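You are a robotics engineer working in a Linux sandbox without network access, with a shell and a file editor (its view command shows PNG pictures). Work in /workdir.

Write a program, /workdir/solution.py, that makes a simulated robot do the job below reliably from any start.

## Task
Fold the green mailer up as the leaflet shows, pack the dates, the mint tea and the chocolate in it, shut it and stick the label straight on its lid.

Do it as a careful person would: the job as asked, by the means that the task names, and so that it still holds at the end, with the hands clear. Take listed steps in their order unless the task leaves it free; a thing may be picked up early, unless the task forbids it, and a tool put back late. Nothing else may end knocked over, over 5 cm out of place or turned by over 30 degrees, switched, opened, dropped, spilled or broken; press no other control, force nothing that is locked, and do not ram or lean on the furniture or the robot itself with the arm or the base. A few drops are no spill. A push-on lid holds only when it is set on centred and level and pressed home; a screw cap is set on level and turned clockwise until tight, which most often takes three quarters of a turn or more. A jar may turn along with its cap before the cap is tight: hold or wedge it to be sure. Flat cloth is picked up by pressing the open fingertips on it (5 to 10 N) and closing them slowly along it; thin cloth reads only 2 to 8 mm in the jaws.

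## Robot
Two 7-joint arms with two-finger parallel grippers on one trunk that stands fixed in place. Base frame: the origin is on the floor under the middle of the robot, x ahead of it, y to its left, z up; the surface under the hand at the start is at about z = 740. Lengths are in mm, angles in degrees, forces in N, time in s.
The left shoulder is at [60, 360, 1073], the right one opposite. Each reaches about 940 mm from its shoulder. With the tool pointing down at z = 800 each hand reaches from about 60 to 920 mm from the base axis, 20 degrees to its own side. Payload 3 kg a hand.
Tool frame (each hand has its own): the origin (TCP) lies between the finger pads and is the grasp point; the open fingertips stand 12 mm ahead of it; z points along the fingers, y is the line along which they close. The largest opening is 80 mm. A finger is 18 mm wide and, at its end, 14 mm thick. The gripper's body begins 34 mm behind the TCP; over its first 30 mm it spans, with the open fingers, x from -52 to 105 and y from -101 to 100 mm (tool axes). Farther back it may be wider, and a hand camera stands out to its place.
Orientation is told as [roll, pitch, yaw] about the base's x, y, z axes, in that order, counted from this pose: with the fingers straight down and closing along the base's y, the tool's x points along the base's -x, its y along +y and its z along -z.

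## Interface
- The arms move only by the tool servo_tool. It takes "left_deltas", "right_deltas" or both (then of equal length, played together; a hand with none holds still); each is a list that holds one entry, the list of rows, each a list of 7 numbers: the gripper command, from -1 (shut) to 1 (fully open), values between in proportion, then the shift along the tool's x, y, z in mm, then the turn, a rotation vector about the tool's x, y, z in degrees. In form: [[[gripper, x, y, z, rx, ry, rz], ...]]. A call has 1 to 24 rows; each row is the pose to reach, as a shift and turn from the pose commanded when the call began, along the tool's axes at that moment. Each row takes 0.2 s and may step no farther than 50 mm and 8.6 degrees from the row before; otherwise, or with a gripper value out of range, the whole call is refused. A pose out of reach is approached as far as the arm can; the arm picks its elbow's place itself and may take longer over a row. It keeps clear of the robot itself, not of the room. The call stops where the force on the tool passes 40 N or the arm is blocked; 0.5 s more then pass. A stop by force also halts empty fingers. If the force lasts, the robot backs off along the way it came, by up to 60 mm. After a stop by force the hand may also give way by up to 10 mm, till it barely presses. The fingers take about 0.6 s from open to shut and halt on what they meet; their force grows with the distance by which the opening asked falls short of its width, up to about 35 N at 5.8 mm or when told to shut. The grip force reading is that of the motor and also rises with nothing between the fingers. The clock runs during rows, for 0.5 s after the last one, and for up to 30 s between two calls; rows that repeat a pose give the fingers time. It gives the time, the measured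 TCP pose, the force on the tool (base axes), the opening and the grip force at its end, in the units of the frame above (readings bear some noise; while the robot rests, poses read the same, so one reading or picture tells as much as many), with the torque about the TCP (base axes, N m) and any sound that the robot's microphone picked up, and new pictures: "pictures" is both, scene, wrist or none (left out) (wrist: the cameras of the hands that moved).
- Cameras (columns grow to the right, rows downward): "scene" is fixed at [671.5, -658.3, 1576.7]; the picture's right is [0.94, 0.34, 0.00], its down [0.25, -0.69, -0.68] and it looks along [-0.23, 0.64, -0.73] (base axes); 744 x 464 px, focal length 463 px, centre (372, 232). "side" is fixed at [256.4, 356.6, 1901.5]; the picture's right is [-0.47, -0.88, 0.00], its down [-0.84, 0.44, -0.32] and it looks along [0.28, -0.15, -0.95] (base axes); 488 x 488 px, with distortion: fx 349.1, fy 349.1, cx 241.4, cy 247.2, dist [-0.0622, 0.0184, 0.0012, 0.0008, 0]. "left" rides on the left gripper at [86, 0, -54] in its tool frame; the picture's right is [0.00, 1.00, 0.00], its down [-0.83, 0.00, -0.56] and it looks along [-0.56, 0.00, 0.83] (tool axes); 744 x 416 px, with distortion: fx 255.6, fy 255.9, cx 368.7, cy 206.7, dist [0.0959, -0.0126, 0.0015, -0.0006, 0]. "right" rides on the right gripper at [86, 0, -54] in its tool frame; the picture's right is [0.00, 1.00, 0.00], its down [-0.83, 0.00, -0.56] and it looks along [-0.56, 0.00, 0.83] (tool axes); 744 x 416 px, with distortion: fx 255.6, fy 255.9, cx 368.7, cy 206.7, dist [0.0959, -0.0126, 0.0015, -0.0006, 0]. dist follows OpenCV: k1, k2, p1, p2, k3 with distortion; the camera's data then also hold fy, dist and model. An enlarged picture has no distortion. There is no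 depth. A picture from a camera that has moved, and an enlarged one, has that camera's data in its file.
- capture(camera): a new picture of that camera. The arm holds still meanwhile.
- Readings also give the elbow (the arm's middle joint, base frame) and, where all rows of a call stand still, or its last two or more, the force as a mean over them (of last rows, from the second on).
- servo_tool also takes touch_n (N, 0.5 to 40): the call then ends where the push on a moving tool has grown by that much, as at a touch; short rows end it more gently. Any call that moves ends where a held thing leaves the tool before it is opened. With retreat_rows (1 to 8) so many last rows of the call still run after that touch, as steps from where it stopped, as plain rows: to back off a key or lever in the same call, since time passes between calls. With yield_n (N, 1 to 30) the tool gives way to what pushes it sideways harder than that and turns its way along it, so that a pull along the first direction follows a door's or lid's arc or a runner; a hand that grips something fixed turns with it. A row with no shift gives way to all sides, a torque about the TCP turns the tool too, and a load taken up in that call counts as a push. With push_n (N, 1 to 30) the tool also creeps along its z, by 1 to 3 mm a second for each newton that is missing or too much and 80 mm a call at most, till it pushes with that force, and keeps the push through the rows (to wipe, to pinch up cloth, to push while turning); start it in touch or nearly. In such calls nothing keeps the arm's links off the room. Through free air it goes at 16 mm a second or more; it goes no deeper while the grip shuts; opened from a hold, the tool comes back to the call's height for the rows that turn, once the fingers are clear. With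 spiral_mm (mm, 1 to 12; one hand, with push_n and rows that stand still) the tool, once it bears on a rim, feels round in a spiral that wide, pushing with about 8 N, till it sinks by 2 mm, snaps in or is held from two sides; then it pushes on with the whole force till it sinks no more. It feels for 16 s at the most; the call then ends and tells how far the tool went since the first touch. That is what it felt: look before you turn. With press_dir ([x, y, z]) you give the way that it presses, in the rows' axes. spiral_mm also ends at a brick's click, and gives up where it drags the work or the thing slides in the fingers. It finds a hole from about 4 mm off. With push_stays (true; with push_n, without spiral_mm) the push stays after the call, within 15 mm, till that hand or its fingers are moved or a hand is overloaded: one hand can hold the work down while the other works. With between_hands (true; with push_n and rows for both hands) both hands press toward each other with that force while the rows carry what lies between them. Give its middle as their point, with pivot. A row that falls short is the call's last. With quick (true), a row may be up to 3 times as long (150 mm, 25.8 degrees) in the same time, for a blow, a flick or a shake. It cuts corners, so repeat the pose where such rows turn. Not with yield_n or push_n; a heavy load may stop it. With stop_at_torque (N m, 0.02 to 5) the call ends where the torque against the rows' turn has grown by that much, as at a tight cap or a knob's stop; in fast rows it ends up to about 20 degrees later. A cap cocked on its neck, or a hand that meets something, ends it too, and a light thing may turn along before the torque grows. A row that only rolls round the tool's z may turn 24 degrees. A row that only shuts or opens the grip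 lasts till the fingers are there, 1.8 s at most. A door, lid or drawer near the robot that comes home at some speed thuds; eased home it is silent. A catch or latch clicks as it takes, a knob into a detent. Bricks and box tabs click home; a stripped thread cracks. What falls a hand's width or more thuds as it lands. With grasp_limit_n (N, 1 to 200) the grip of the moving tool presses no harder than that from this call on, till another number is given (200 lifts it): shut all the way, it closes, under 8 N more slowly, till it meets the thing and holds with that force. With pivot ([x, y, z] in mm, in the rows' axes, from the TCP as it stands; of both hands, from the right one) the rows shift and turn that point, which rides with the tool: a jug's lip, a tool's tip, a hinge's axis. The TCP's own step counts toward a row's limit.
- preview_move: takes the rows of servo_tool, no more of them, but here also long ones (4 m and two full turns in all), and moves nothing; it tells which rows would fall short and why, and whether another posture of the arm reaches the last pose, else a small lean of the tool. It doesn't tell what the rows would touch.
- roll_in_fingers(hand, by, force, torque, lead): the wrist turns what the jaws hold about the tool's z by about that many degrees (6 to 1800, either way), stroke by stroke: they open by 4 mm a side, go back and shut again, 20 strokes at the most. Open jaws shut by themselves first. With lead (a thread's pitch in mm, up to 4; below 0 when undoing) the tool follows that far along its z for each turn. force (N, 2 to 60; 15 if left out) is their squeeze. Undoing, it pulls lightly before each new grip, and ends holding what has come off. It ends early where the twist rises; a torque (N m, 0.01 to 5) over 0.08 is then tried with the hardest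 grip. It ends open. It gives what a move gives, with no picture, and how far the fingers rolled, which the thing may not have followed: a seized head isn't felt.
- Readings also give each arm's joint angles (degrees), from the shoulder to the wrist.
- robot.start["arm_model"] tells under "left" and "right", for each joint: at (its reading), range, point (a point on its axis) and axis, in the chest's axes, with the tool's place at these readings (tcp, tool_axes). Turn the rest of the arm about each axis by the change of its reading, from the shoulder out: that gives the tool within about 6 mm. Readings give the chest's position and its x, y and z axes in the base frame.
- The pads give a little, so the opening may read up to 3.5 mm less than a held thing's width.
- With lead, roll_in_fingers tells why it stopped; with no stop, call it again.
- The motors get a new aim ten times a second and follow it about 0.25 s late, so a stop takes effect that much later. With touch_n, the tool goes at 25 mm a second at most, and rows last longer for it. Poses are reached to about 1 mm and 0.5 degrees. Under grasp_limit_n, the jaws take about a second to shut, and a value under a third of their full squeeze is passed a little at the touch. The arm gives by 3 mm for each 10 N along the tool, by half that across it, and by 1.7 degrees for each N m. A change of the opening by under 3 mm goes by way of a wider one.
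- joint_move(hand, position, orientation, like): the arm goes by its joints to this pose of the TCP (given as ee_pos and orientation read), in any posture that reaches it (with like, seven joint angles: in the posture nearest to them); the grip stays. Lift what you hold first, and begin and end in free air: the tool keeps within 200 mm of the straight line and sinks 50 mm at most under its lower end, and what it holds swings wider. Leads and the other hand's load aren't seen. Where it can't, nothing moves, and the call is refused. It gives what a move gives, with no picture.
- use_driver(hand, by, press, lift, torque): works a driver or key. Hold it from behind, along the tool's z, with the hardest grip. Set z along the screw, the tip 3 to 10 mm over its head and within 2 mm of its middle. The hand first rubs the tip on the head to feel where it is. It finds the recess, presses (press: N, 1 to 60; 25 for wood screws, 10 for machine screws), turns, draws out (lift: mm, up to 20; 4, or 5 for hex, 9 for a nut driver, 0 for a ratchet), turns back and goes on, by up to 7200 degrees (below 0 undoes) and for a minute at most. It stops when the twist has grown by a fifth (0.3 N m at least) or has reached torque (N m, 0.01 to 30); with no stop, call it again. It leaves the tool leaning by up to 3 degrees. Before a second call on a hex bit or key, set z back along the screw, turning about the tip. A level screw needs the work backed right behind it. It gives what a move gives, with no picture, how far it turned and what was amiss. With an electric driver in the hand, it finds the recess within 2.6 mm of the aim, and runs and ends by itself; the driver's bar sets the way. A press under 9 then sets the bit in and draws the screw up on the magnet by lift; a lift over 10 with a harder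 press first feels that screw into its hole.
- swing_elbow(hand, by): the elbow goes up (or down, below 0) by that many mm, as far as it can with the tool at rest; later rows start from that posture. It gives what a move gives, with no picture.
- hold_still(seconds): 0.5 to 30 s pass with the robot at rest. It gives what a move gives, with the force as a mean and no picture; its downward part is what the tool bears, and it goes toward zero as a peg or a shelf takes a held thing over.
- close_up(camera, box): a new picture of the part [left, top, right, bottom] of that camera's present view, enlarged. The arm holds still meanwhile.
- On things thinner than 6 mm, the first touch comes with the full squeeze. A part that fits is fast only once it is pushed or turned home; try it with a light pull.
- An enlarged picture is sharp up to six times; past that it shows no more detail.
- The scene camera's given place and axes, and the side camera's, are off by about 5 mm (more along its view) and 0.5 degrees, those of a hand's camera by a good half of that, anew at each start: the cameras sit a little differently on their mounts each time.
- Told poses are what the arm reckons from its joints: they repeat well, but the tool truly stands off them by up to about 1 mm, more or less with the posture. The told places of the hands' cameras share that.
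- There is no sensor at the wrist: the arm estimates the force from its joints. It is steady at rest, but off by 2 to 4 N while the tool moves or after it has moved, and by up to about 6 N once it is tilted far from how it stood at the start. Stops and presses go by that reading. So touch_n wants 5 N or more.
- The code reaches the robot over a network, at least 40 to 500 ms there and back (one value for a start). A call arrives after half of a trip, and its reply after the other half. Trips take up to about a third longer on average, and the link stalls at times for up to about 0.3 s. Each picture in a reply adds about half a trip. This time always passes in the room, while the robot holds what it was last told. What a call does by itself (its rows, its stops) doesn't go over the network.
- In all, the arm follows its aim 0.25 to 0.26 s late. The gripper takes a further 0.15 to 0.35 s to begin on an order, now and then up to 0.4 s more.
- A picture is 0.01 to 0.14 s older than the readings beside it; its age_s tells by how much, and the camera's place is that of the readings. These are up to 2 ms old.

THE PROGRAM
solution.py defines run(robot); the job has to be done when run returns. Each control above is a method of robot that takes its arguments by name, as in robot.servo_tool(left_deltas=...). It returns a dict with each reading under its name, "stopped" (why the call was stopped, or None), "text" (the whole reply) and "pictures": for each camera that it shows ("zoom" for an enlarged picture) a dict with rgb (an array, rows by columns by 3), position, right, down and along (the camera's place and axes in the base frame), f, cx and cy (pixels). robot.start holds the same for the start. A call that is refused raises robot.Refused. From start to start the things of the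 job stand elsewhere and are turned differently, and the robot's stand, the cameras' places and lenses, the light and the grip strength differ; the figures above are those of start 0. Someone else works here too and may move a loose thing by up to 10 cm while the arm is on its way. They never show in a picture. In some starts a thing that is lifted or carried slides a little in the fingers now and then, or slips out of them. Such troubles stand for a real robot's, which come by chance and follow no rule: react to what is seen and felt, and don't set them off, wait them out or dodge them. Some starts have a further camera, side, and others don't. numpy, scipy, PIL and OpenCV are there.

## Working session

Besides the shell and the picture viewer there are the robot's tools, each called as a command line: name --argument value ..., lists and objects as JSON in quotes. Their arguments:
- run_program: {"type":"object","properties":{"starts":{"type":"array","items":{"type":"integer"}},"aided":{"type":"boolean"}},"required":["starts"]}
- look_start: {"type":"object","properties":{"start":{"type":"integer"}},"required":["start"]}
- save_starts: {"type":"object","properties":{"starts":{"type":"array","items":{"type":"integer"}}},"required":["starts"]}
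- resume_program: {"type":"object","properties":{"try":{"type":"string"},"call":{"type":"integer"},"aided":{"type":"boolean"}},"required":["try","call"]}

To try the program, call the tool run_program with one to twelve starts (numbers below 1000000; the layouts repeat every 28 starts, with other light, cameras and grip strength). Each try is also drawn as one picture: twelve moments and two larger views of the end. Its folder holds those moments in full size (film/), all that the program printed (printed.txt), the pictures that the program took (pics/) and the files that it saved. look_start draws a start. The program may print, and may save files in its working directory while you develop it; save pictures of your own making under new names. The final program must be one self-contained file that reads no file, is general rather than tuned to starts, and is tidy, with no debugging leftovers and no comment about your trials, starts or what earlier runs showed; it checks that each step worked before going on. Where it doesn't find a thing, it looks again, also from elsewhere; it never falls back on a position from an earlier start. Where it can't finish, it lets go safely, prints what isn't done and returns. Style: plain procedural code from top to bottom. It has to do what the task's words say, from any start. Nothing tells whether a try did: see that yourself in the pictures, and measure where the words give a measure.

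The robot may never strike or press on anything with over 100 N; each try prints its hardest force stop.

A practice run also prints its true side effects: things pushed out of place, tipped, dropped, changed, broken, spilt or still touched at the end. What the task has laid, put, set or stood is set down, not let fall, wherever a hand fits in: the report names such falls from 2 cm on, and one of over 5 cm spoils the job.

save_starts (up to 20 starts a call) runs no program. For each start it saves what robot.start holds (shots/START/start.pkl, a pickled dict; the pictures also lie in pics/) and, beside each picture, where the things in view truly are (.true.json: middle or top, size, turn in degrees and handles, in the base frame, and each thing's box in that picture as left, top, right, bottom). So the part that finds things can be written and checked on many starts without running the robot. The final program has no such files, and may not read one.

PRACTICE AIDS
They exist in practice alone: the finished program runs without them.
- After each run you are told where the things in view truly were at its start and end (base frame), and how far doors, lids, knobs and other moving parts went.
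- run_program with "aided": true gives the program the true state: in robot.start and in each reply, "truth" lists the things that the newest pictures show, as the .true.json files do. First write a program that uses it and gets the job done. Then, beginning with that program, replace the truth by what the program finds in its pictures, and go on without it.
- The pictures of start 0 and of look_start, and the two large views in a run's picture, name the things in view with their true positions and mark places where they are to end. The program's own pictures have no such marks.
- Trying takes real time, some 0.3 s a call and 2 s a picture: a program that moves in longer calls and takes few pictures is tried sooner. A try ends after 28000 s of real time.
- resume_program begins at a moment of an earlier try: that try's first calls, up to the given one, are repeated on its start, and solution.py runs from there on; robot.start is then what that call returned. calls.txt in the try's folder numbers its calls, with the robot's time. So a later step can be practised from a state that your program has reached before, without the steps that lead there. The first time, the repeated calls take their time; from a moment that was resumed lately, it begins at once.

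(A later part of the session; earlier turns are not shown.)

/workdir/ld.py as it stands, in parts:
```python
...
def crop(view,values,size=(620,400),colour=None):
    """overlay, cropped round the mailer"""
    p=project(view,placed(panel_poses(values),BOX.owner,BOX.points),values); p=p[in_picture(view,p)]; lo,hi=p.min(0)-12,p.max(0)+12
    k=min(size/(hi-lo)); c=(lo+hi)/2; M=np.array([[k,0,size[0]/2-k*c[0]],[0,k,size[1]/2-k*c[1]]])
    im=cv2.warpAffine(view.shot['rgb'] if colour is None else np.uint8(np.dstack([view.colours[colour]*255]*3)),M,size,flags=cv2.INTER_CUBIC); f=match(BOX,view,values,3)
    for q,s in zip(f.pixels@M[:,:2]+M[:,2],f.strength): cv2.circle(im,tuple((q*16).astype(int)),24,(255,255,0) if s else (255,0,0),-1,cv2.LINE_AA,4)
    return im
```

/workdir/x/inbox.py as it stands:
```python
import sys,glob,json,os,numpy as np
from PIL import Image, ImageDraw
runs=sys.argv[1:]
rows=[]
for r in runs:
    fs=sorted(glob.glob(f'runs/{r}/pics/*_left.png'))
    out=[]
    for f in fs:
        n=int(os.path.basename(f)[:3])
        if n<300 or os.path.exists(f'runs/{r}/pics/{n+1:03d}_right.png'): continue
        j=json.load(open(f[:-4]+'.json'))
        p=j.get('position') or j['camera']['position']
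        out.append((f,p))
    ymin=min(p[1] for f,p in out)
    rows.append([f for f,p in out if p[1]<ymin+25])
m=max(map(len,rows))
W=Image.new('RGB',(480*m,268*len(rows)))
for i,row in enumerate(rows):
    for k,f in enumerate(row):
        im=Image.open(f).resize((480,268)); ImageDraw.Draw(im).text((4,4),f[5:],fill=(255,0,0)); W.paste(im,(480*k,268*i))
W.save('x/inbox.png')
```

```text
truly, at the end (base frame, mm): green mailer middle [441.0, -55.0, 741.0], turned -86.0 degrees; dates middle [445.0, -53.0, 751.0], turned 94.0 degrees; green mailer inside top [445.0, -55.0, 743.0], turned -86.0 degrees; mint tea middle [445.0, -54.0, 767.0], turned 94.0 degrees; chocolate middle [445.0, -54.0, 783.0], turned 94.0 degrees; label middle [441.0, -69.0, 814.0], turned -86.0 degrees; green mailer right wall top middle [447.0, -155.0, 814.0], turned to 93.9 degrees (shut 90.0, open 0.0); green mailer left wall top middle [434.0, 45.0, 815.0], turned to 85.9 degrees (shut 90.0, open 0.0); green mailer right outer wall middle [447.0, -159.0, 778.0], turned to 89.7 degrees (shut 90.0, open 0.0); green mailer left outer wall middle [434.0, 48.0, 778.0], turned to 89.6 degrees (shut 90.0, open 0.0); green mailer right front ear middle [415.0, -157.0, 778.0], turned to 89.4 degrees (shut 90.0, open 0.0); green mailer left front ear middle [403.0, 43.0, 778.0], turned to 89.4 degrees (shut 90.0, open 0.0); green mailer right lid wing middle [449.0, -145.0, 785.0], turned to 94.7 degrees (shut 90.0, open 0.0); green mailer right inner wall middle [447.0, -151.0, 778.0], turned to 85.6 degrees (shut 90.0, open 0.0); green mailer left lid wing middle [438.0, 34.0, 786.0], turned to 95.9 degrees (shut 90.0, open 0.0); green mailer left inner wall middle [435.0, 41.0, 779.0], turned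 to 93.5 degrees (shut 90.0, open 0.0)
truly, parts that move: green mailer right back ear turns from 90 (shut) to 0 (open) degrees: 0 at the start, -27.8 to 147.4 on the way, 89.5 at the end; green mailer right outer wall turns from 90 (shut) to 0 (open) degrees: -0 at the start, -0 to 90.4 on the way, 89.7 at the end; green mailer right wall top turns from 90 (shut) to 0 (open) degrees: 0 at the start, 0 to 95 on the way, 93.9 at the end; green mailer right inner wall turns from 90 (shut) to 0 (open) degrees: 0 at the start, 0 to 112.8 on the way, 85.6 at the end; green mailer right lid wing turns from 90 (shut) to 0 (open) degrees: 0 at the start, 0 to 162.4 on the way, 94.7 at the end; green mailer back wall turns from 90 (shut) to 0 (open) degrees: -0 at the start, -0 to 148.1 on the way, 91.1 at the end; green mailer right front ear turns from 90 (shut) to 0 (open) degrees: -0 at the start, -16.7 to 148.5 on the way, 89.4 at the end; green mailer lid turns from 90 (shut) to 0 (open) degrees: -0 at the start, -94 to 92.8 on the way, 91.6 at the end
The label lies 0.3 degrees off square.
The mailer is folded, packed, shut and labelled.

start 96131: the program ran to its end; ended at 1021 s after 479 calls; force stops 0; side effects: none; picture: runs/102_start96131/film.png
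truly, at the start (base frame, mm): green mailer middle [523.0, -4.0, 741.0], turned -116.0 degrees; dates middle [614.0, 397.0, 757.0], turned -113.0 degrees; green mailer inside top [527.0, -6.0, 743.0], turned -116.0 degrees; mint tea middle [535.0, 429.0, 757.0], turned -113.0 degrees; chocolate middle [457.0, 462.0, 757.0], turned -113.0 degrees; label middle [538.0, -263.0, 815.0], turned -115.0 degrees; beige work board middle [535.0, 429.0, 744.0], turned -113.0 degrees; green mailer right back ear middle [547.0, -152.0, 741.0], turned to 0.0 degrees (shut 90.0, open 0.0); green mailer right outer wall middle [461.0, -130.0, 741.0], turned to -0.0 degrees (shut 90.0, open 0.0); green mailer back wall middle [602.0, -43.0, 741.0], turned to -0.0 degrees (shut 90.0, open 0.0); green mailer right wall top middle [444.0, -165.0, 741.0], turned to 0.0 degrees (shut 90.0, open 0.0); green mailer right front ear middle [391.0, -76.0, 741.0], turned to -0.0 degrees (shut 90.0, open 0.0); green mailer front wall middle [445.0, 35.0, 741.0], turned to 0.0 degrees (shut 90.0, open 0.0); green mailer right lid wing middle [626.0, -187.0, 741.0], turned to 0.0 degrees (shut 90.0, open 0.0); green mailer right inner wall middle [427.0, -200.0, 741.0], turned to 0.0 degrees (shut 90.0, open 0.0); label feeder middle [581.0, -283.0, 777.0], turned -115.0 degrees
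truly, at the end (base frame, mm): green mailer middle [447.0, 54.0, 741.0], turned -90.0 degrees; dates middle [453.0, 57.0, 751.0], turned -91.0 degrees; green mailer inside top [451.0, 54.0, 743.0], turned -90.0 degrees; mint tea middle [453.0, 56.0, 767.0], turned 90.0 degrees; label middle [447.0, 39.0, 814.0], turned -89.0 degrees; green mailer right wall top middle [447.0, -46.0, 814.0], turned to 94.4 degrees (shut 90.0, open 0.0); green mailer left wall top middle [448.0, 154.0, 815.0], turned to 85.6 degrees (shut 90.0, open 0.0); green mailer right outer wall middle [447.0, -49.0, 778.0], turned to 89.7 degrees (shut 90.0, open 0.0); green mailer left outer wall middle [448.0, 158.0, 778.0], turned to 89.6 degrees (shut 90.0, open 0.0); green mailer right front ear middle [415.0, -46.0, 778.0], turned to 89.4 degrees (shut 90.0, open 0.0); green mailer right lid wing middle [450.0, -36.0, 785.0], turned to 93.0 degrees (shut 90.0, open 0.0); green mailer left front ear middle [416.0, 154.0, 778.0], turned to 89.4 degrees (shut 90.0, open 0.0); green mailer left lid wing middle [450.0, 144.0, 785.0], turned to 94.6 degrees (shut 90.0, open 0.0); green mailer right inner wall middle [447.0, -42.0, 778.0], turned to 85.1 degrees (shut 90.0, open 0.0); green mailer left inner wall middle [448.0, 151.0, 779.0], turned to 93.8 degrees (shut 90.0, open 0.0); green mailer left back ear middle [476.0, 154.0, 776.0], turned to 89.5 degrees (shut 90.0, open 0.0)
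truly, parts that move: green mailer right back ear turns from 90 (shut) to 0 (open) degrees: 0 at the start, -26.6 to 147 on the way, 89.5 at the end; green mailer right outer wall turns from 90 (shut) to 0 (open) degrees: -0 at the start, -0 to 90.4 on the way, 89.7 at the end; green mailer back wall turns from 90 (shut) to 0 (open) degrees: -0 at the start, -0 to 147.4 on the way, 91.1 at the end; green mailer right wall top turns from 90 (shut) to 0 (open) degrees: 0 at the start, 0 to 95 on the way, 94.4 at the end; green mailer right front ear turns from 90 (shut) to 0 (open) degrees: -0 at the start, -17.4 to 148 on the way, 89.4 at the end; green mailer front wall turns from 90 (shut) to 0 (open) degrees: 0 at the start, 0 to 144.3 on the way, 84.8 at the end; green mailer right lid wing turns from 90 (shut) to 0 (open) degrees: 0 at the start, 0 to 158.9 on the way, 93 at the end; green mailer right inner wall turns from 90 (shut) to 0 (open) degrees: 0 at the start, 0 to 109.4 on the way, 85.1 at the end
The label lies 1.2 degrees off square.
The mailer is folded, packed, shut and labelled.

start 736622: the program ran to its end; ended at 1216 s after 553 calls; force stops 2, the hardest at 40 N; side effects: none; picture: runs/102_start736622/film.png
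truly, at the start (base frame, mm): green mailer middle [502.0, 25.0, 741.0], turned -66.0 degrees; dates middle [592.0, 597.0, 757.0], turned -11.0 degrees; green mailer inside top [506.0, 26.0, 743.0], turned -66.0 degrees; mint tea middle [576.0, 513.0, 757.0], turned -11.0 degrees; chocolate middle [559.0, 430.0, 757.0], turned -11.0 degrees; label middle [573.0, -310.0, 815.0], turned -74.0 degrees; beige work board middle [576.0, 513.0, 744.0], turned -11.0 degrees; green mailer left inner wall middle [412.0, 224.0, 741.0], turned to 0.0 degrees (shut 90.0, open 0.0); green mailer left wall top middle [428.0, 189.0, 741.0], turned to 0.0 degrees (shut 90.0, open 0.0); green mailer right back ear middle [631.0, -52.0, 741.0], turned to 0.0 degrees (shut 90.0, open 0.0); green mailer right lid wing middle [709.0, -12.0, 741.0], turned to 0.0 degrees (shut 90.0, open 0.0); green mailer left back ear middle [530.0, 172.0, 741.0], turned to 0.0 degrees (shut 90.0, open 0.0); green mailer left lid wing middle [611.0, 204.0, 741.0], turned to 0.0 degrees (shut 90.0, open 0.0); green mailer back wall middle [582.0, 61.0, 741.0], turned to -0.0 degrees (shut 90.0, open 0.0); green mailer left outer wall middle [444.0, 152.0, 741.0], turned to -0.0 degrees (shut 90.0, open 0.0); green mailer lid middle [661.0, 97.0, 741.0], turned to -0.0 degrees (shut 90.0, open 0.0)
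truly, at the end (base frame, mm): green mailer middle [463.0, 31.0, 741.0], turned -90.0 degrees; dates middle [468.0, 34.0, 751.0], turned -90.0 degrees; green mailer inside top [467.0, 31.0, 743.0], turned -90.0 degrees; mint tea middle [468.0, 32.0, 767.0], turned -91.0 degrees; chocolate middle [470.0, 30.0, 783.0], turned -89.0 degrees; label middle [462.0, 13.0, 814.0], turned -90.0 degrees; green mailer left wall top middle [463.0, 131.0, 815.0], turned to 85.9 degrees (shut 90.0, open 0.0); green mailer right wall top middle [464.0, -69.0, 814.0], turned to 90.6 degrees (shut 90.0, open 0.0); green mailer left outer wall middle [463.0, 134.0, 778.0], turned to 89.6 degrees (shut 90.0, open 0.0); green mailer right outer wall middle [464.0, -73.0, 778.0], turned to 89.6 degrees (shut 90.0, open 0.0); green mailer left front ear middle [431.0, 131.0, 779.0], turned to 89.4 degrees (shut 90.0, open 0.0); green mailer right front ear middle [431.0, -69.0, 779.0], turned to 89.4 degrees (shut 90.0, open 0.0); green mailer left lid wing middle [466.0, 121.0, 785.0], turned to 94.6 degrees (shut 90.0, open 0.0); green mailer right lid wing middle [466.0, -59.0, 785.0], turned to 93.7 degrees (shut 90.0, open 0.0); green mailer left inner wall middle [463.0, 127.0, 779.0], turned to 93.5 degrees (shut 90.0, open 0.0); green mailer right inner wall middle [464.0, -65.0, 779.0], turned to 88.8 degrees (shut 90.0, open 0.0)
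truly, parts that move: green mailer left inner wall turns from 90 (shut) to 0 (open) degrees: 0 at the start, -0.2 to 119 on the way, 93.5 at the end; green mailer left wall top turns from 90 (shut) to 0 (open) degrees: 0 at the start, -0.5 to 90.9 on the way, 85.9 at the end; green mailer right back ear turns from 90 (shut) to 0 (open) degrees: 0 at the start, -27.8 to 146.3 on the way, 89.5 at the end; green mailer right lid wing turns from 90 (shut) to 0 (open) degrees: 0 at the start, 0 to 159.9 on the way, 93.7 at the end; green mailer left back ear turns from 90 (shut) to 0 (open) degrees: 0 at the start, -27.8 to 147.2 on the way, 89.5 at the end; green mailer left lid wing turns from 90 (shut) to 0 (open) degrees: 0 at the start, -11.1 to 161.9 on the way, 94.6 at the end; green mailer back wall turns from 90 (shut) to 0 (open) degrees: -0 at the start, -0 to 148.1 on the way, 91.1 at the end; green mailer left outer wall turns from 90 (shut) to 0 (open) degrees: -0 at the start, -0.1 to 90.3 on the way, 89.6 at the end
Setback in raising the front wall: stopped in row 2 (left hand): the force on the tool passed its limit at 40 N (the readings are from after the stop); the commanded pose is now the measured one
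Setback in raising the front wall: stopped in row 11 (left hand): the force on the tool passed its limit at 40 N (the readings are from after the stop); the commanded pose is now the measured one
The label lies 0.2 degrees off square.
The mailer is folded, packed, shut and labelled.

start 715892: the program ran to its end; ended at 1104 s after 499 calls; force stops 0; side effects: none; picture: runs/102_start715892/film.png
truly, at the start (base frame, mm): green mailer middle [602.0, -81.0, 741.0], turned -118.0 degrees; dates middle [563.0, 395.0, 757.0], turned 4.0 degrees; green mailer inside top [606.0, -83.0, 743.0], turned -118.0 degrees; mint tea middle [569.0, 310.0, 757.0], turned 4.0 degrees; chocolate middle [574.0, 225.0, 757.0], turned 4.0 degrees; label middle [571.0, -457.0, 815.0], turned -123.0 degrees; beige work board middle [569.0, 310.0, 744.0], turned 4.0 degrees; green mailer right wall top middle [519.0, -241.0, 741.0], turned to 0.0 degrees (shut 90.0, open 0.0); green mailer right outer wall middle [537.0, -205.0, 741.0], turned to -0.0 degrees (shut 90.0, open 0.0); green mailer right back ear middle [622.0, -230.0, 741.0], turned to 0.0 degrees (shut 90.0, open 0.0); green mailer right inner wall middle [501.0, -275.0, 741.0], turned to 0.0 degrees (shut 90.0, open 0.0); green mailer right lid wing middle [701.0, -267.0, 741.0], turned to 0.0 degrees (shut 90.0, open 0.0); green mailer right front ear middle [469.0, -150.0, 741.0], turned to -0.0 degrees (shut 90.0, open 0.0); green mailer left front ear middle [582.0, 68.0, 741.0], turned to -0.0 degrees (shut 90.0, open 0.0); leaflet middle [822.0, 291.0, 873.0], turned -75.0 degrees; green mailer back wall middle [680.0, -122.0, 741.0], turned to -0.0 degrees (shut 90.0, open 0.0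)
truly, at the end (base frame, mm): green mailer middle [478.0, -103.0, 741.0], turned -86.0 degrees; green mailer inside top [482.0, -102.0, 743.0], turned -86.0 degrees; mint tea middle [483.0, -102.0, 767.0], turned -86.0 degrees; chocolate middle [483.0, -101.0, 783.0], turned -86.0 degrees; label middle [476.0, -119.0, 814.0], turned -85.0 degrees; green mailer right wall top middle [485.0, -203.0, 814.0], turned to 93.3 degrees (shut 90.0, open 0.0); green mailer left wall top middle [471.0, -3.0, 815.0], turned to 85.1 degrees (shut 90.0, open 0.0); green mailer right outer wall middle [486.0, -206.0, 778.0], turned to 89.6 degrees (shut 90.0, open 0.0); green mailer left outer wall middle [471.0, 1.0, 778.0], turned to 89.6 degrees (shut 90.0, open 0.0); green mailer right front ear middle [453.0, -205.0, 779.0], turned to 89.4 degrees (shut 90.0, open 0.0); green mailer right lid wing middle [487.0, -193.0, 785.0], turned to 93.3 degrees (shut 90.0, open 0.0); green mailer left front ear middle [439.0, -5.0, 779.0], turned to 89.4 degrees (shut 90.0, open 0.0); green mailer right inner wall middle [485.0, -199.0, 779.0], turned to 86.1 degrees (shut 90.0, open 0.0); green mailer left lid wing middle [474.0, -13.0, 786.0], turned to 95.6 degrees (shut 90.0, open 0.0); green mailer left inner wall middle [471.0, -7.0, 779.0], turned to 94.3 degrees (shut 90.0, open 0.0); green mailer left back ear middle [499.0, -1.0, 776.0], turned to 89.5 degrees (shut 90.0, open 0.0)
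truly, parts that move: green mailer right wall top turns from 90 (shut) to 0 (open) degrees: 0 at the start, 0 to 93.5 on the way, 93.3 at the end; green mailer right outer wall turns from 90 (shut) to 0 (open) degrees: -0 at the start, -0 to 90.4 on the way, 89.6 at the end; green mailer right back ear turns from 90 (shut) to 0 (open) degrees: 0 at the start, -27.8 to 143.8 on the way, 89.5 at the end; green mailer right inner wall turns from 90 (shut) to 0 (open) degrees: 0 at the start, 0 to 112.8 on the way, 86.1 at the end; green mailer right lid wing turns from 90 (shut) to 0 (open) degrees: 0 at the start, 0 to 160.1 on the way, 93.3 at the end; green mailer right front ear turns from 90 (shut) to 0 (open) degrees: -0 at the start, -16.9 to 149.8 on the way, 89.4 at the end; green mailer left front ear turns from 90 (shut) to 0 (open) degrees: -0 at the start, -16.9 to 147.6 on the way, 89.4 at the end; green mailer back wall turns from 90 (shut) to 0 (open) degrees: -0 at the start, -0 to 148.1 on the way, 91.1 at the end
The label lies 1.1 degrees off square.
The mailer is folded, packed, shut and labelled.

start 73325: the program ran to its end; ended at 1066 s after 505 calls; force stops 0; side effects: none; picture: runs/102_start73325/film.png
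truly, at the start (base frame, mm): green mailer middle [571.0, 132.0, 741.0], turned 127.0 degrees; dates middle [627.0, 370.0, 757.0], turned -166.0 degrees; green mailer inside top [568.0, 129.0, 743.0], turned 127.0 degrees; mint tea middle [607.0, 453.0, 757.0], turned -166.0 degrees; chocolate middle [587.0, 535.0, 757.0], turned -166.0 degrees; label middle [519.0, -329.0, 815.0], turned -100.0 degrees; green mailer right inner wall middle [441.0, 307.0, 741.0], turned to 0.0 degrees (shut 90.0, open 0.0); green mailer right wall top middle [464.0, 276.0, 741.0], turned to 0.0 degrees (shut 90.0, open 0.0); green mailer right outer wall middle [488.0, 244.0, 741.0], turned to -0.0 degrees (shut 90.0, open 0.0); green mailer left back ear middle [575.0, -19.0, 741.0], turned to 0.0 degrees (shut 90.0, open 0.0); green mailer right back ear middle [429.0, 178.0, 741.0], turned to 0.0 degrees (shut 90.0, open 0.0); green mailer back wall middle [501.0, 79.0, 741.0], turned to -0.0 degrees (shut 90.0, open 0.0); green mailer left lid wing middle [503.0, -67.0, 741.0], turned to 0.0 degrees (shut 90.0, open 0.0); green mailer left outer wall middle [655.0, 19.0, 741.0], turned to -0.0 degrees (shut 90.0, open 0.0); green mailer right front ear middle [567.0, 282.0, 741.0], turned to -0.0 degrees (shut 90.0, open 0.0); green mailer lid middle [431.0, 27.0, 741.0], turned to -0.0 degrees (shut 90.0, open 0.0)
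truly, at the end (base frame, mm): green mailer middle [467.0, 29.0, 741.0], turned -90.0 degrees; dates middle [472.0, 31.0, 751.0], turned 90.0 degrees; green mailer inside top [471.0, 29.0, 743.0], turned -90.0 degrees; mint tea middle [471.0, 28.0, 767.0], turned 90.0 degrees; chocolate middle [472.0, 28.0, 783.0], turned 91.0 degrees; label middle [467.0, 15.0, 814.0], turned -90.0 degrees; green mailer right wall top middle [467.0, -71.0, 815.0], turned to 86.9 degrees (shut 90.0, open 0.0); green mailer left wall top middle [467.0, 129.0, 815.0], turned to 83.4 degrees (shut 90.0, open 0.0); green mailer right outer wall middle [467.0, -75.0, 778.0], turned to 89.6 degrees (shut 90.0, open 0.0); green mailer left outer wall middle [467.0, 133.0, 778.0], turned to 89.7 degrees (shut 90.0, open 0.0); green mailer right front ear middle [434.0, -71.0, 779.0], turned to 89.4 degrees (shut 90.0, open 0.0); green mailer right lid wing middle [469.0, -61.0, 785.0], turned to 93.4 degrees (shut 90.0, open 0.0); green mailer left front ear middle [434.0, 129.0, 779.0], turned to 89.4 degrees (shut 90.0, open 0.0); green mailer right inner wall middle [467.0, -67.0, 779.0], turned to 92.5 degrees (shut 90.0, open 0.0); green mailer left lid wing middle [469.0, 118.0, 786.0], turned to 95.5 degrees (shut 90.0, open 0.0); green mailer left inner wall middle [467.0, 125.0, 780.0], turned to 96.0 degrees (shut 90.0, open 0.0)
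truly, parts that move: green mailer right inner wall turns from 90 (shut) to 0 (open) degrees: 0 at the start, 0 to 110 on the way, 92.5 at the end; green mailer right wall top turns from 90 (shut) to 0 (open) degrees: 0 at the start, 0 to 89.3 on the way, 86.9 at the end; green mailer right outer wall turns from 90 (shut) to 0 (open) degrees: -0 at the start, -0.1 to 90.3 on the way, 89.6 at the end; green mailer left back ear turns from 90 (shut) to 0 (open) degrees: 0 at the start, -27.8 to 148.1 on the way, 89.5 at the end; green mailer right back ear turns from 90 (shut) to 0 (open) degrees: 0 at the start, -27.8 to 148.3 on the way, 89.5 at the end; green mailer back wall turns from 90 (shut) to 0 (open) degrees: -0 at the start, -0 to 148.2 on the way, 91.1 at the end; green mailer left lid wing turns from 90 (shut) to 0 (open) degrees: 0 at the start, -12.3 to 162.2 on the way, 95.5 at the end; green mailer left outer wall turns from 90 (shut) to 0 (open) degrees: -0 at the start, -0.1 to 90.3 on the way, 89.7 at the end
The label lies 0.1 degrees off square.
The mailer is folded, packed, shut and labelled.

start 536873: the program ran to its end; ended at 1194 s after 509 calls; force stops 2, the hardest at 40 N; side effects: none; picture: runs/102_start536873/film.png
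truly, at the start (base frame, mm): green mailer middle [429.0, 51.0, 741.0], turned -73.0 degrees; dates middle [588.0, 315.0, 757.0], turned -164.0 degrees; green mailer inside top [433.0, 52.0, 743.0], turned -73.0 degrees; mint tea middle [565.0, 397.0, 757.0], turned -164.0 degrees; chocolate middle [541.0, 478.0, 757.0], turned -164.0 degrees; label middle [449.0, -333.0, 815.0], turned -82.0 degrees; beige work board middle [565.0, 397.0, 744.0], turned -164.0 degrees; green mailer right front ear middle [383.0, -92.0, 741.0], turned to -0.0 degrees (shut 90.0, open 0.0); green mailer right outer wall middle [471.0, -83.0, 741.0], turned to -0.0 degrees (shut 90.0, open 0.0); green mailer left lid wing middle [560.0, 216.0, 741.0], turned to 0.0 degrees (shut 90.0, open 0.0); green mailer front wall middle [346.0, 25.0, 741.0], turned to -0.0 degrees (shut 90.0, open 0.0); green mailer right wall top middle [483.0, -121.0, 741.0], turned to 0.0 degrees (shut 90.0, open 0.0); green mailer left inner wall middle [365.0, 260.0, 741.0], turned to 0.0 degrees (shut 90.0, open 0.0); green mailer right inner wall middle [494.0, -158.0, 741.0], turned to 0.0 degrees (shut 90.0, open 0.0); green mailer left back ear middle [476.0, 194.0, 741.0], turned to 0.0 degrees (shut 90.0, open 0.0); green mailer right back ear middle [548.0, -41.0, 741.0], turned to 0.0 degrees (shut 90.0, open 0.0)
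truly, at the end (base frame, mm): green mailer middle [479.0, -5.0, 741.0], turned -96.0 degrees; dates middle [485.0, -2.0, 751.0], turned 84.0 degrees; green mailer inside top [483.0, -5.0, 743.0], turned -96.0 degrees; mint tea middle [484.0, -4.0, 767.0], turned 84.0 degrees; chocolate middle [484.0, -5.0, 783.0], turned 85.0 degrees; label middle [478.0, -20.0, 814.0], turned -96.0 degrees; green mailer right wall top middle [469.0, -104.0, 814.0], turned to 94.3 degrees (shut 90.0, open 0.0); green mailer left wall top middle [490.0, 95.0, 815.0], turned to 85.9 degrees (shut 90.0, open 0.0); green mailer right outer wall middle [469.0, -108.0, 778.0], turned to 89.7 degrees (shut 90.0, open 0.0); green mailer left outer wall middle [490.0, 98.0, 778.0], turned to 89.6 degrees (shut 90.0, open 0.0); green mailer right front ear middle [438.0, -101.0, 778.0], turned to 89.4 degrees (shut 90.0, open 0.0); green mailer right lid wing middle [473.0, -95.0, 785.0], turned to 94.0 degrees (shut 90.0, open 0.0); green mailer left front ear middle [458.0, 98.0, 778.0], turned to 89.4 degrees (shut 90.0, open 0.0); green mailer left lid wing middle [491.0, 84.0, 786.0], turned to 94.9 degrees (shut 90.0, open 0.0); green mailer right inner wall middle [470.0, -101.0, 778.0], turned to 85.1 degrees (shut 90.0, open 0.0); green mailer left inner wall middle [489.0, 91.0, 779.0], turned to 93.5 degrees (shut 90.0, open 0.0)
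truly, parts that move: green mailer right front ear turns from 90 (shut) to 0 (open) degrees: -0 at the start, -19.5 to 148.4 on the way, 89.4 at the end; green mailer right outer wall turns from 90 (shut) to 0 (open) degrees: -0 at the start, -0 to 90.4 on the way, 89.7 at the end; green mailer left lid wing turns from 90 (shut) to 0 (open) degrees: 0 at the start, -8.7 to 162.5 on the way, 94.9 at the end; green mailer front wall turns from 90 (shut) to 0 (open) degrees: -0 at the start, -0 to 145.2 on the way, 84.8 at the end; green mailer right wall top turns from 90 (shut) to 0 (open) degrees: 0 at the start, -0.2 to 95 on the way, 94.3 at the end; green mailer left inner wall turns from 90 (shut) to 0 (open) degrees: 0 at the start, 0 to 110.1 on the way, 93.5 at the end; green mailer right inner wall turns from 90 (shut) to 0 (open) degrees: 0 at the start, -0.2 to 110 on the way, 85.1 at the end; green mailer left back ear turns from 90 (shut) to 0 (open) degrees: 0 at the start, -27.8 to 143.7 on the way, 89.5 at the end
Setback in raising the front wall: stopped in row 12 (left hand): the force on the tool passed its limit at 40 N (the readings are from after the stop); the commanded pose is now the measured one
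Setback in changing hands: stopped in row 1 (left hand): the force on the tool passed its limit at 40 N (the readings are from after the stop); the commanded pose is now the measured one
The label lies 0.2 degrees off square.
The mailer is folded, packed, shut and labelled.

start 337442: the program ran to its end; ended at 1143 s after 480 calls; force stops 0; side effects: none; picture: runs/102_start337442/film.png
truly, at the start (base frame, mm): green mailer middle [539.0, -32.0, 741.0], turned -76.0 degrees; dates middle [529.0, 438.0, 757.0], turned 36.0 degrees; green mailer inside top [543.0, -31.0, 743.0], turned -76.0 degrees; mint tea middle [579.0, 369.0, 757.0], turned 36.0 degrees; chocolate middle [629.0, 300.0, 757.0], turned 36.0 degrees; label middle [573.0, -436.0, 815.0], turned -73.0 degrees; green mailer right wall top middle [584.0, -206.0, 741.0], turned to 0.0 degrees (shut 90.0, open 0.0); green mailer right inner wall middle [593.0, -244.0, 741.0], turned to 0.0 degrees (shut 90.0, open 0.0); green mailer right outer wall middle [574.0, -168.0, 741.0], turned to -0.0 degrees (shut 90.0, open 0.0); green mailer right back ear middle [653.0, -129.0, 741.0], turned to 0.0 degrees (shut 90.0, open 0.0); green mailer right front ear middle [486.0, -172.0, 741.0], turned to -0.0 degrees (shut 90.0, open 0.0); green mailer right lid wing middle [736.0, -104.0, 741.0], turned to 0.0 degrees (shut 90.0, open 0.0); label feeder middle [619.0, -422.0, 777.0], turned -73.0 degrees; beige work board middle [579.0, 369.0, 744.0], turned 36.0 degrees; green mailer back wall middle [624.0, -10.0, 741.0], turned to -0.0 degrees (shut 90.0, open 0.0); green mailer left inner wall middle [485.0, 180.0, 741.0], turned to 0.0 degrees (shut 90.0, open 0.0)
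truly, at the end (base frame, mm): green mailer middle [530.0, -55.0, 741.0], turned -91.0 degrees; dates middle [533.0, -51.0, 751.0], turned -92.0 degrees; green mailer inside top [534.0, -55.0, 743.0], turned -91.0 degrees; mint tea middle [534.0, -55.0, 767.0], turned -91.0 degrees; chocolate middle [533.0, -55.0, 783.0], turned -91.0 degrees; label middle [530.0, -68.0, 814.0], turned -91.0 degrees; green mailer right wall top middle [527.0, -155.0, 814.0], turned to 94.3 degrees (shut 90.0, open 0.0); green mailer left wall top middle [532.0, 45.0, 815.0], turned to 86.2 degrees (shut 90.0, open 0.0); green mailer right outer wall middle [527.0, -158.0, 778.0], turned to 89.7 degrees (shut 90.0, open 0.0); green mailer left outer wall middle [532.0, 49.0, 778.0], turned to 89.6 degrees (shut 90.0, open 0.0); green mailer right front ear middle [495.0, -154.0, 778.0], turned to 89.4 degrees (shut 90.0, open 0.0); green mailer left front ear middle [500.0, 46.0, 778.0], turned to 89.4 degrees (shut 90.0, open 0.0); green mailer right lid wing middle [530.0, -145.0, 786.0], turned to 94.9 degrees (shut 90.0, open 0.0); green mailer left lid wing middle [534.0, 34.0, 786.0], turned to 95.6 degrees (shut 90.0, open 0.0); green mailer left inner wall middle [532.0, 41.0, 779.0], turned to 93.3 degrees (shut 90.0, open 0.0); green mailer right inner wall middle [527.0, -151.0, 778.0], turned to 85.1 degrees (shut 90.0, open 0.0)
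truly, parts that move: green mailer right wall top turns from 90 (shut) to 0 (open) degrees: 0 at the start, 0 to 94.9 on the way, 94.3 at the end; green mailer right inner wall turns from 90 (shut) to 0 (open) degrees: 0 at the start, 0 to 112.6 on the way, 85.1 at the end; green mailer right outer wall turns from 90 (shut) to 0 (open) degrees: -0 at the start, -0 to 90.4 on the way, 89.7 at the end; green mailer right back ear turns from 90 (shut) to 0 (open) degrees: 0 at the start, -27.8 to 147 on the way, 89.5 at the end; green mailer right front ear turns from 90 (shut) to 0 (open) degrees: -0 at the start, -16.8 to 148.3 on the way, 89.4 at the end; green mailer right lid wing turns from 90 (shut) to 0 (open) degrees: 0 at the start, 0 to 162.8 on the way, 94.9 at the end; green mailer back wall turns from 90 (shut) to 0 (open) degrees: -0 at the start, -0 to 148 on the way, 91.1 at the end; green mailer left inner wall turns from 90 (shut) to 0 (open) degrees: 0 at the start, -0.1 to 111.7 on the way, 93.3 at the end
The label lies 1.0 degrees off square.
The mailer is folded, packed, shut and labelled.
```

```bash
cd /workdir && python3 x/inbox.py 102_start453647 102_start96131 102_start715892 && python3 - <<'E'
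import glob,os
from PIL import Image, ImageDraw
rs=sorted(glob.glob('runs/102_*'))
W=Image.new('RGB',(400*4,280*3))
for i,r in enumerate(rs):
    f=sorted(glob.glob(r+'/pics/*_right.png'))[-1]
    im=Image.open(f).crop((344,20,744,300)); ImageDraw.Draw(im).text((4,4),f[5:],fill=(255,0,0))
    W.paste(im,(400*(i%4),280*(i//4)))
W.save('x/m102.png')
E
```

```text
(no output)
```

View /workdir/x/inbox.png

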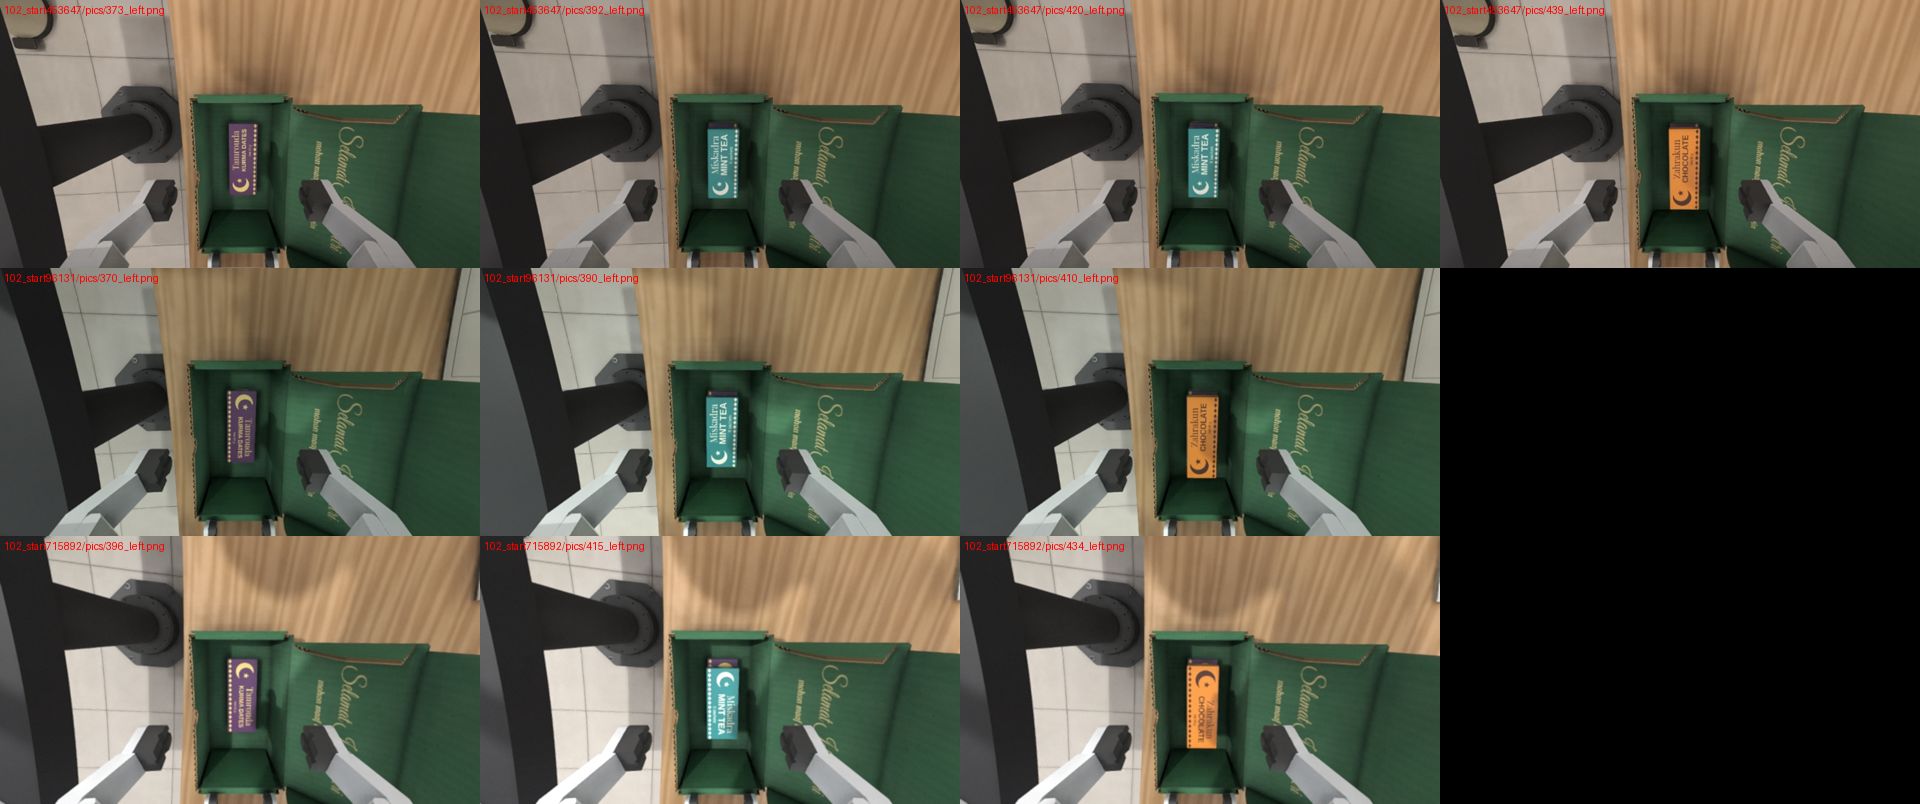

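View /workdir/x/m102.png

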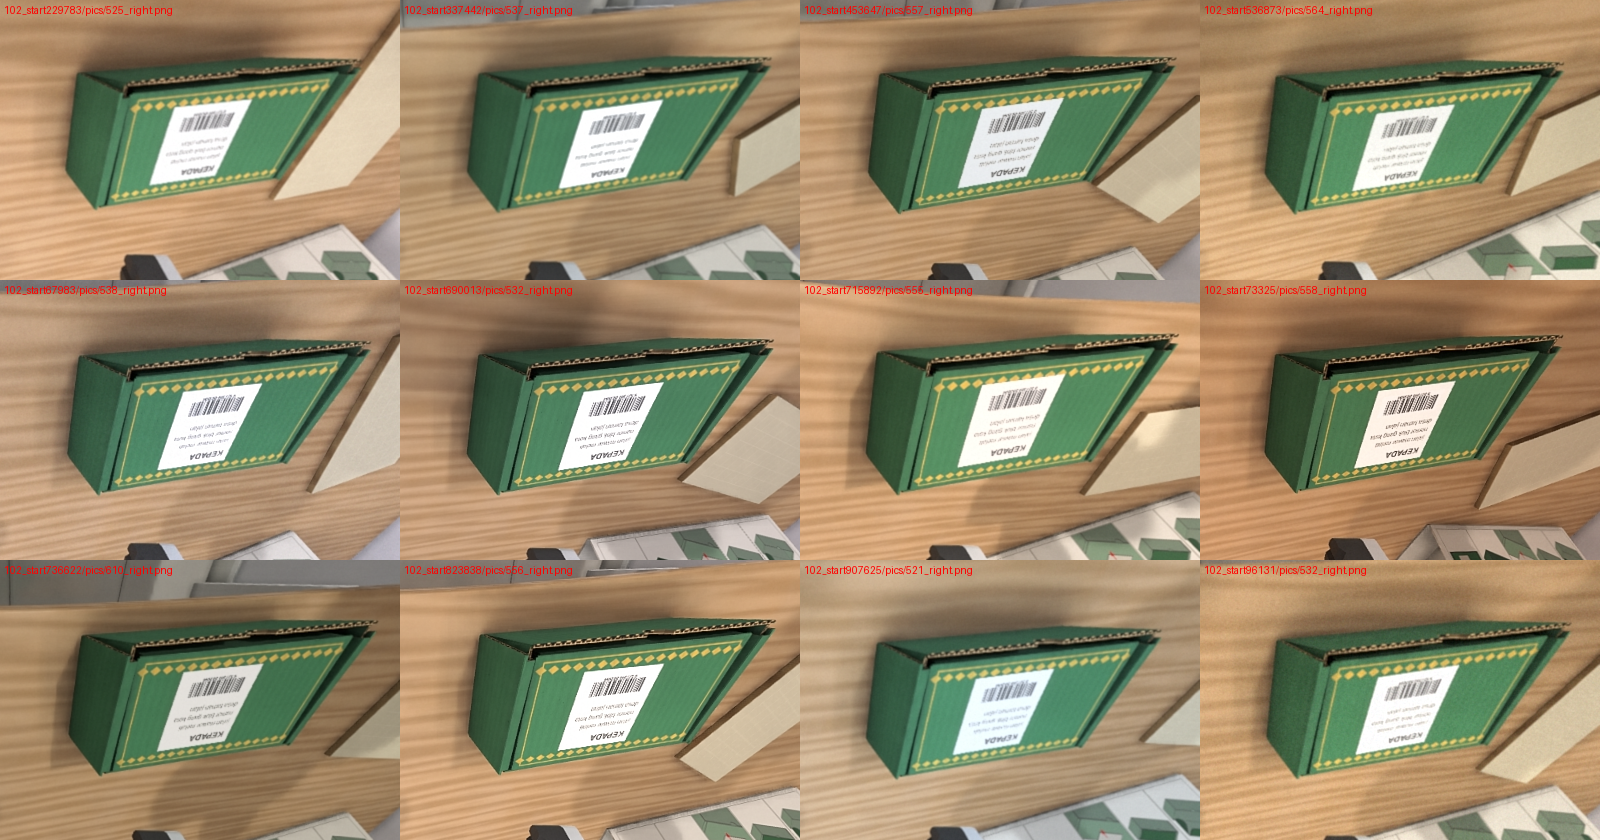

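```bash
cd /workdir && md5sum solution.py runs/101_start259316/solution.py runs/102_start337442/solution.py && python3 -m py_compile solution.py && grep -nE '^(import|from) ' solution.py; echo ---; grep -niE '\bopen\(|pickle|imwrite|imread|\.save\(|np\.load|truth|debug|todo|trial|aided|start [0-9]|earlier run|time\.sleep' solution.py; echo ---; grep -n 'print(' solution.py; echo ---; sed -n 1,30p solution.py; echo ...; tail -60 solution.py
```

```text
730ebddce9633f63e11eaba1bb14410c  solution.py
730ebddce9633f63e11eaba1bb14410c  runs/101_start259316/solution.py
730ebddce9633f63e11eaba1bb14410c  runs/102_start337442/solution.py
6:from contextlib import suppress
7:from types import SimpleNamespace
9:import cv2
10:import numpy as np
11:from scipy import ndimage
12:from scipy.spatial.transform import Rotation
---
554:    trials = []
561:        trials.append((merit.max(), *shifts[merit.argmax(), 0, :2], yaw))
562:    _, x, y, yaw = max(trials)
568:    trials = []
571:        trials.append((hits.sum() - 0.3 * counts.sum() - 0.04 * abs(angle - values[name]), angle))
572:    return max(trials)[1]
619:    trials = []
625:        trials.append((merit.max(), *steps[list(np.unravel_index(merit.argmax(), merit.shape))], yaw))
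626:    merit, x, y, yaw = max(trials)
---
1607:    print(f'The label lies {abs(skew):.1f} degrees off square.')
1667:            print(f'Setback in {what}: {setback}')
1678:            print('Not done:', '; '.join(step[0] for step in STEPS[index:]))
1680:    print('The mailer is folded, packed, shut and labelled.')
---
"""Fold the green mailer, pack the three goods, shut it and stick the label on its lid.

Lengths are in mm, angles in degrees, forces in N. The mailer's frame has its origin on the table
under the middle of the base panel, x toward the lid, y to the left and z up.
"""
from contextlib import suppress
from types import SimpleNamespace

import cv2
import numpy as np
from scipy import ndimage
from scipy.spatial.transform import Rotation

SIDE = {'left': 1, 'right': -1}
OTHER = {'left': 'right', 'right': 'left'}
SHOULDER = {'left': (60, 360), 'right': (60, -360)}
TABLE_Z = 740.0
DOWN = np.diag([-1.0, 1.0, -1.0, 1.0])  # the tool with its fingers straight down
TIP = (0, 0, 12)                        # the fingertips in the tool's frame
FIST = 2                                # the opening of fingers that push and hold nothing
BACK = 16                               # the backs of such fingers, from the tool's axis

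HALF_CARD = 1.5   # half of the card's thickness
WALL_X = 51.3     # creases of the front and the back wall
WALL_Y = 103.0    # creases of the outer side walls
HEIGHT = 73.0     # of the walls
LID_DEPTH = 99.3
TUCK_DEPTH = 66.4

rig = SimpleNamespace(robot=None, reply=None, aim={}, grip={}, holds={}, pushes={},
...
    ('raising the back wall', 8, raise_back_wall),
    ('folding the back wall', 4, fold_back_wall),
    ('straightening the lid', 4, straighten_lid),
    ('folding the front wall', 4, fold_front_wall),
    ('changing hands', 4, free_hands),
    ('folding the left ears', 4, fold_ears, 'left'),
    ('rolling the left wall in', 6, roll_side_wall, 'left'),
    ('changing hands', 4, free_hands),
    ('folding the right ears', 4, fold_ears, 'right'),
    ('rolling the right wall in', 6, roll_side_wall, 'right'),
    ('folding the right wing', 4, fold_wing, 'right'),
    ('changing hands', 4, free_hands),
    ('folding the tuck flap', 4, fold_tuck),
    ('folding the left wing', 4, fold_wing, 'left'),
    ('opening the lid wide', 4, open_lid),
    *[(f'packing the {name}', 6, pack, name) for name in GOODS],
    ('changing hands', 4, free_hands),
    ('shutting the lid', 4, shut_lid),
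    ('sticking the label on', 4, stick_label),
    ('pressing the label down', 4, press_label)]


def clear_away():
    """Let go with the working hand, then with the holding one; a hand that is hemmed in gets further turns."""
    busy = sorted(SIDE, key=lambda hand: hand in rig.holds)
    for hand in busy * 3:
        try:
            if hand in busy:
                let_go(hand)
                busy.remove(hand)
        except (Setback, rig.robot.Refused):
            rig.carried = None
            if tip(hand)[2] > 120:
                go_home(hand)


def perform(what, tries, step, *arguments):
    """Do one step; after a setback let go, look afresh and try again. Tells whether it worked."""
    for attempt in range(tries):
        room.margin = 25 if attempt < 2 else 40  # after two setbacks the hands are given more room
        try:
            if attempt and step is not survey:
                look(thorough=True)
            step(attempt, *arguments)
            return True
        except (Setback, rig.robot.Refused) as setback:
            print(f'Setback in {what}: {setback}')
            clear_away()
    return False


def run(robot):
    rig.robot, rig.reply = robot, robot.start
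    for hand in SIDE:
        rig.aim[hand], rig.grip[hand] = measured(hand), opening(hand)
    for index, step in enumerate(STEPS):
        if not perform(*step):
            print('Not done:', '; '.join(step[0] for step in STEPS[index:]))
            return
    print('The mailer is folded, packed, shut and labelled.')
```

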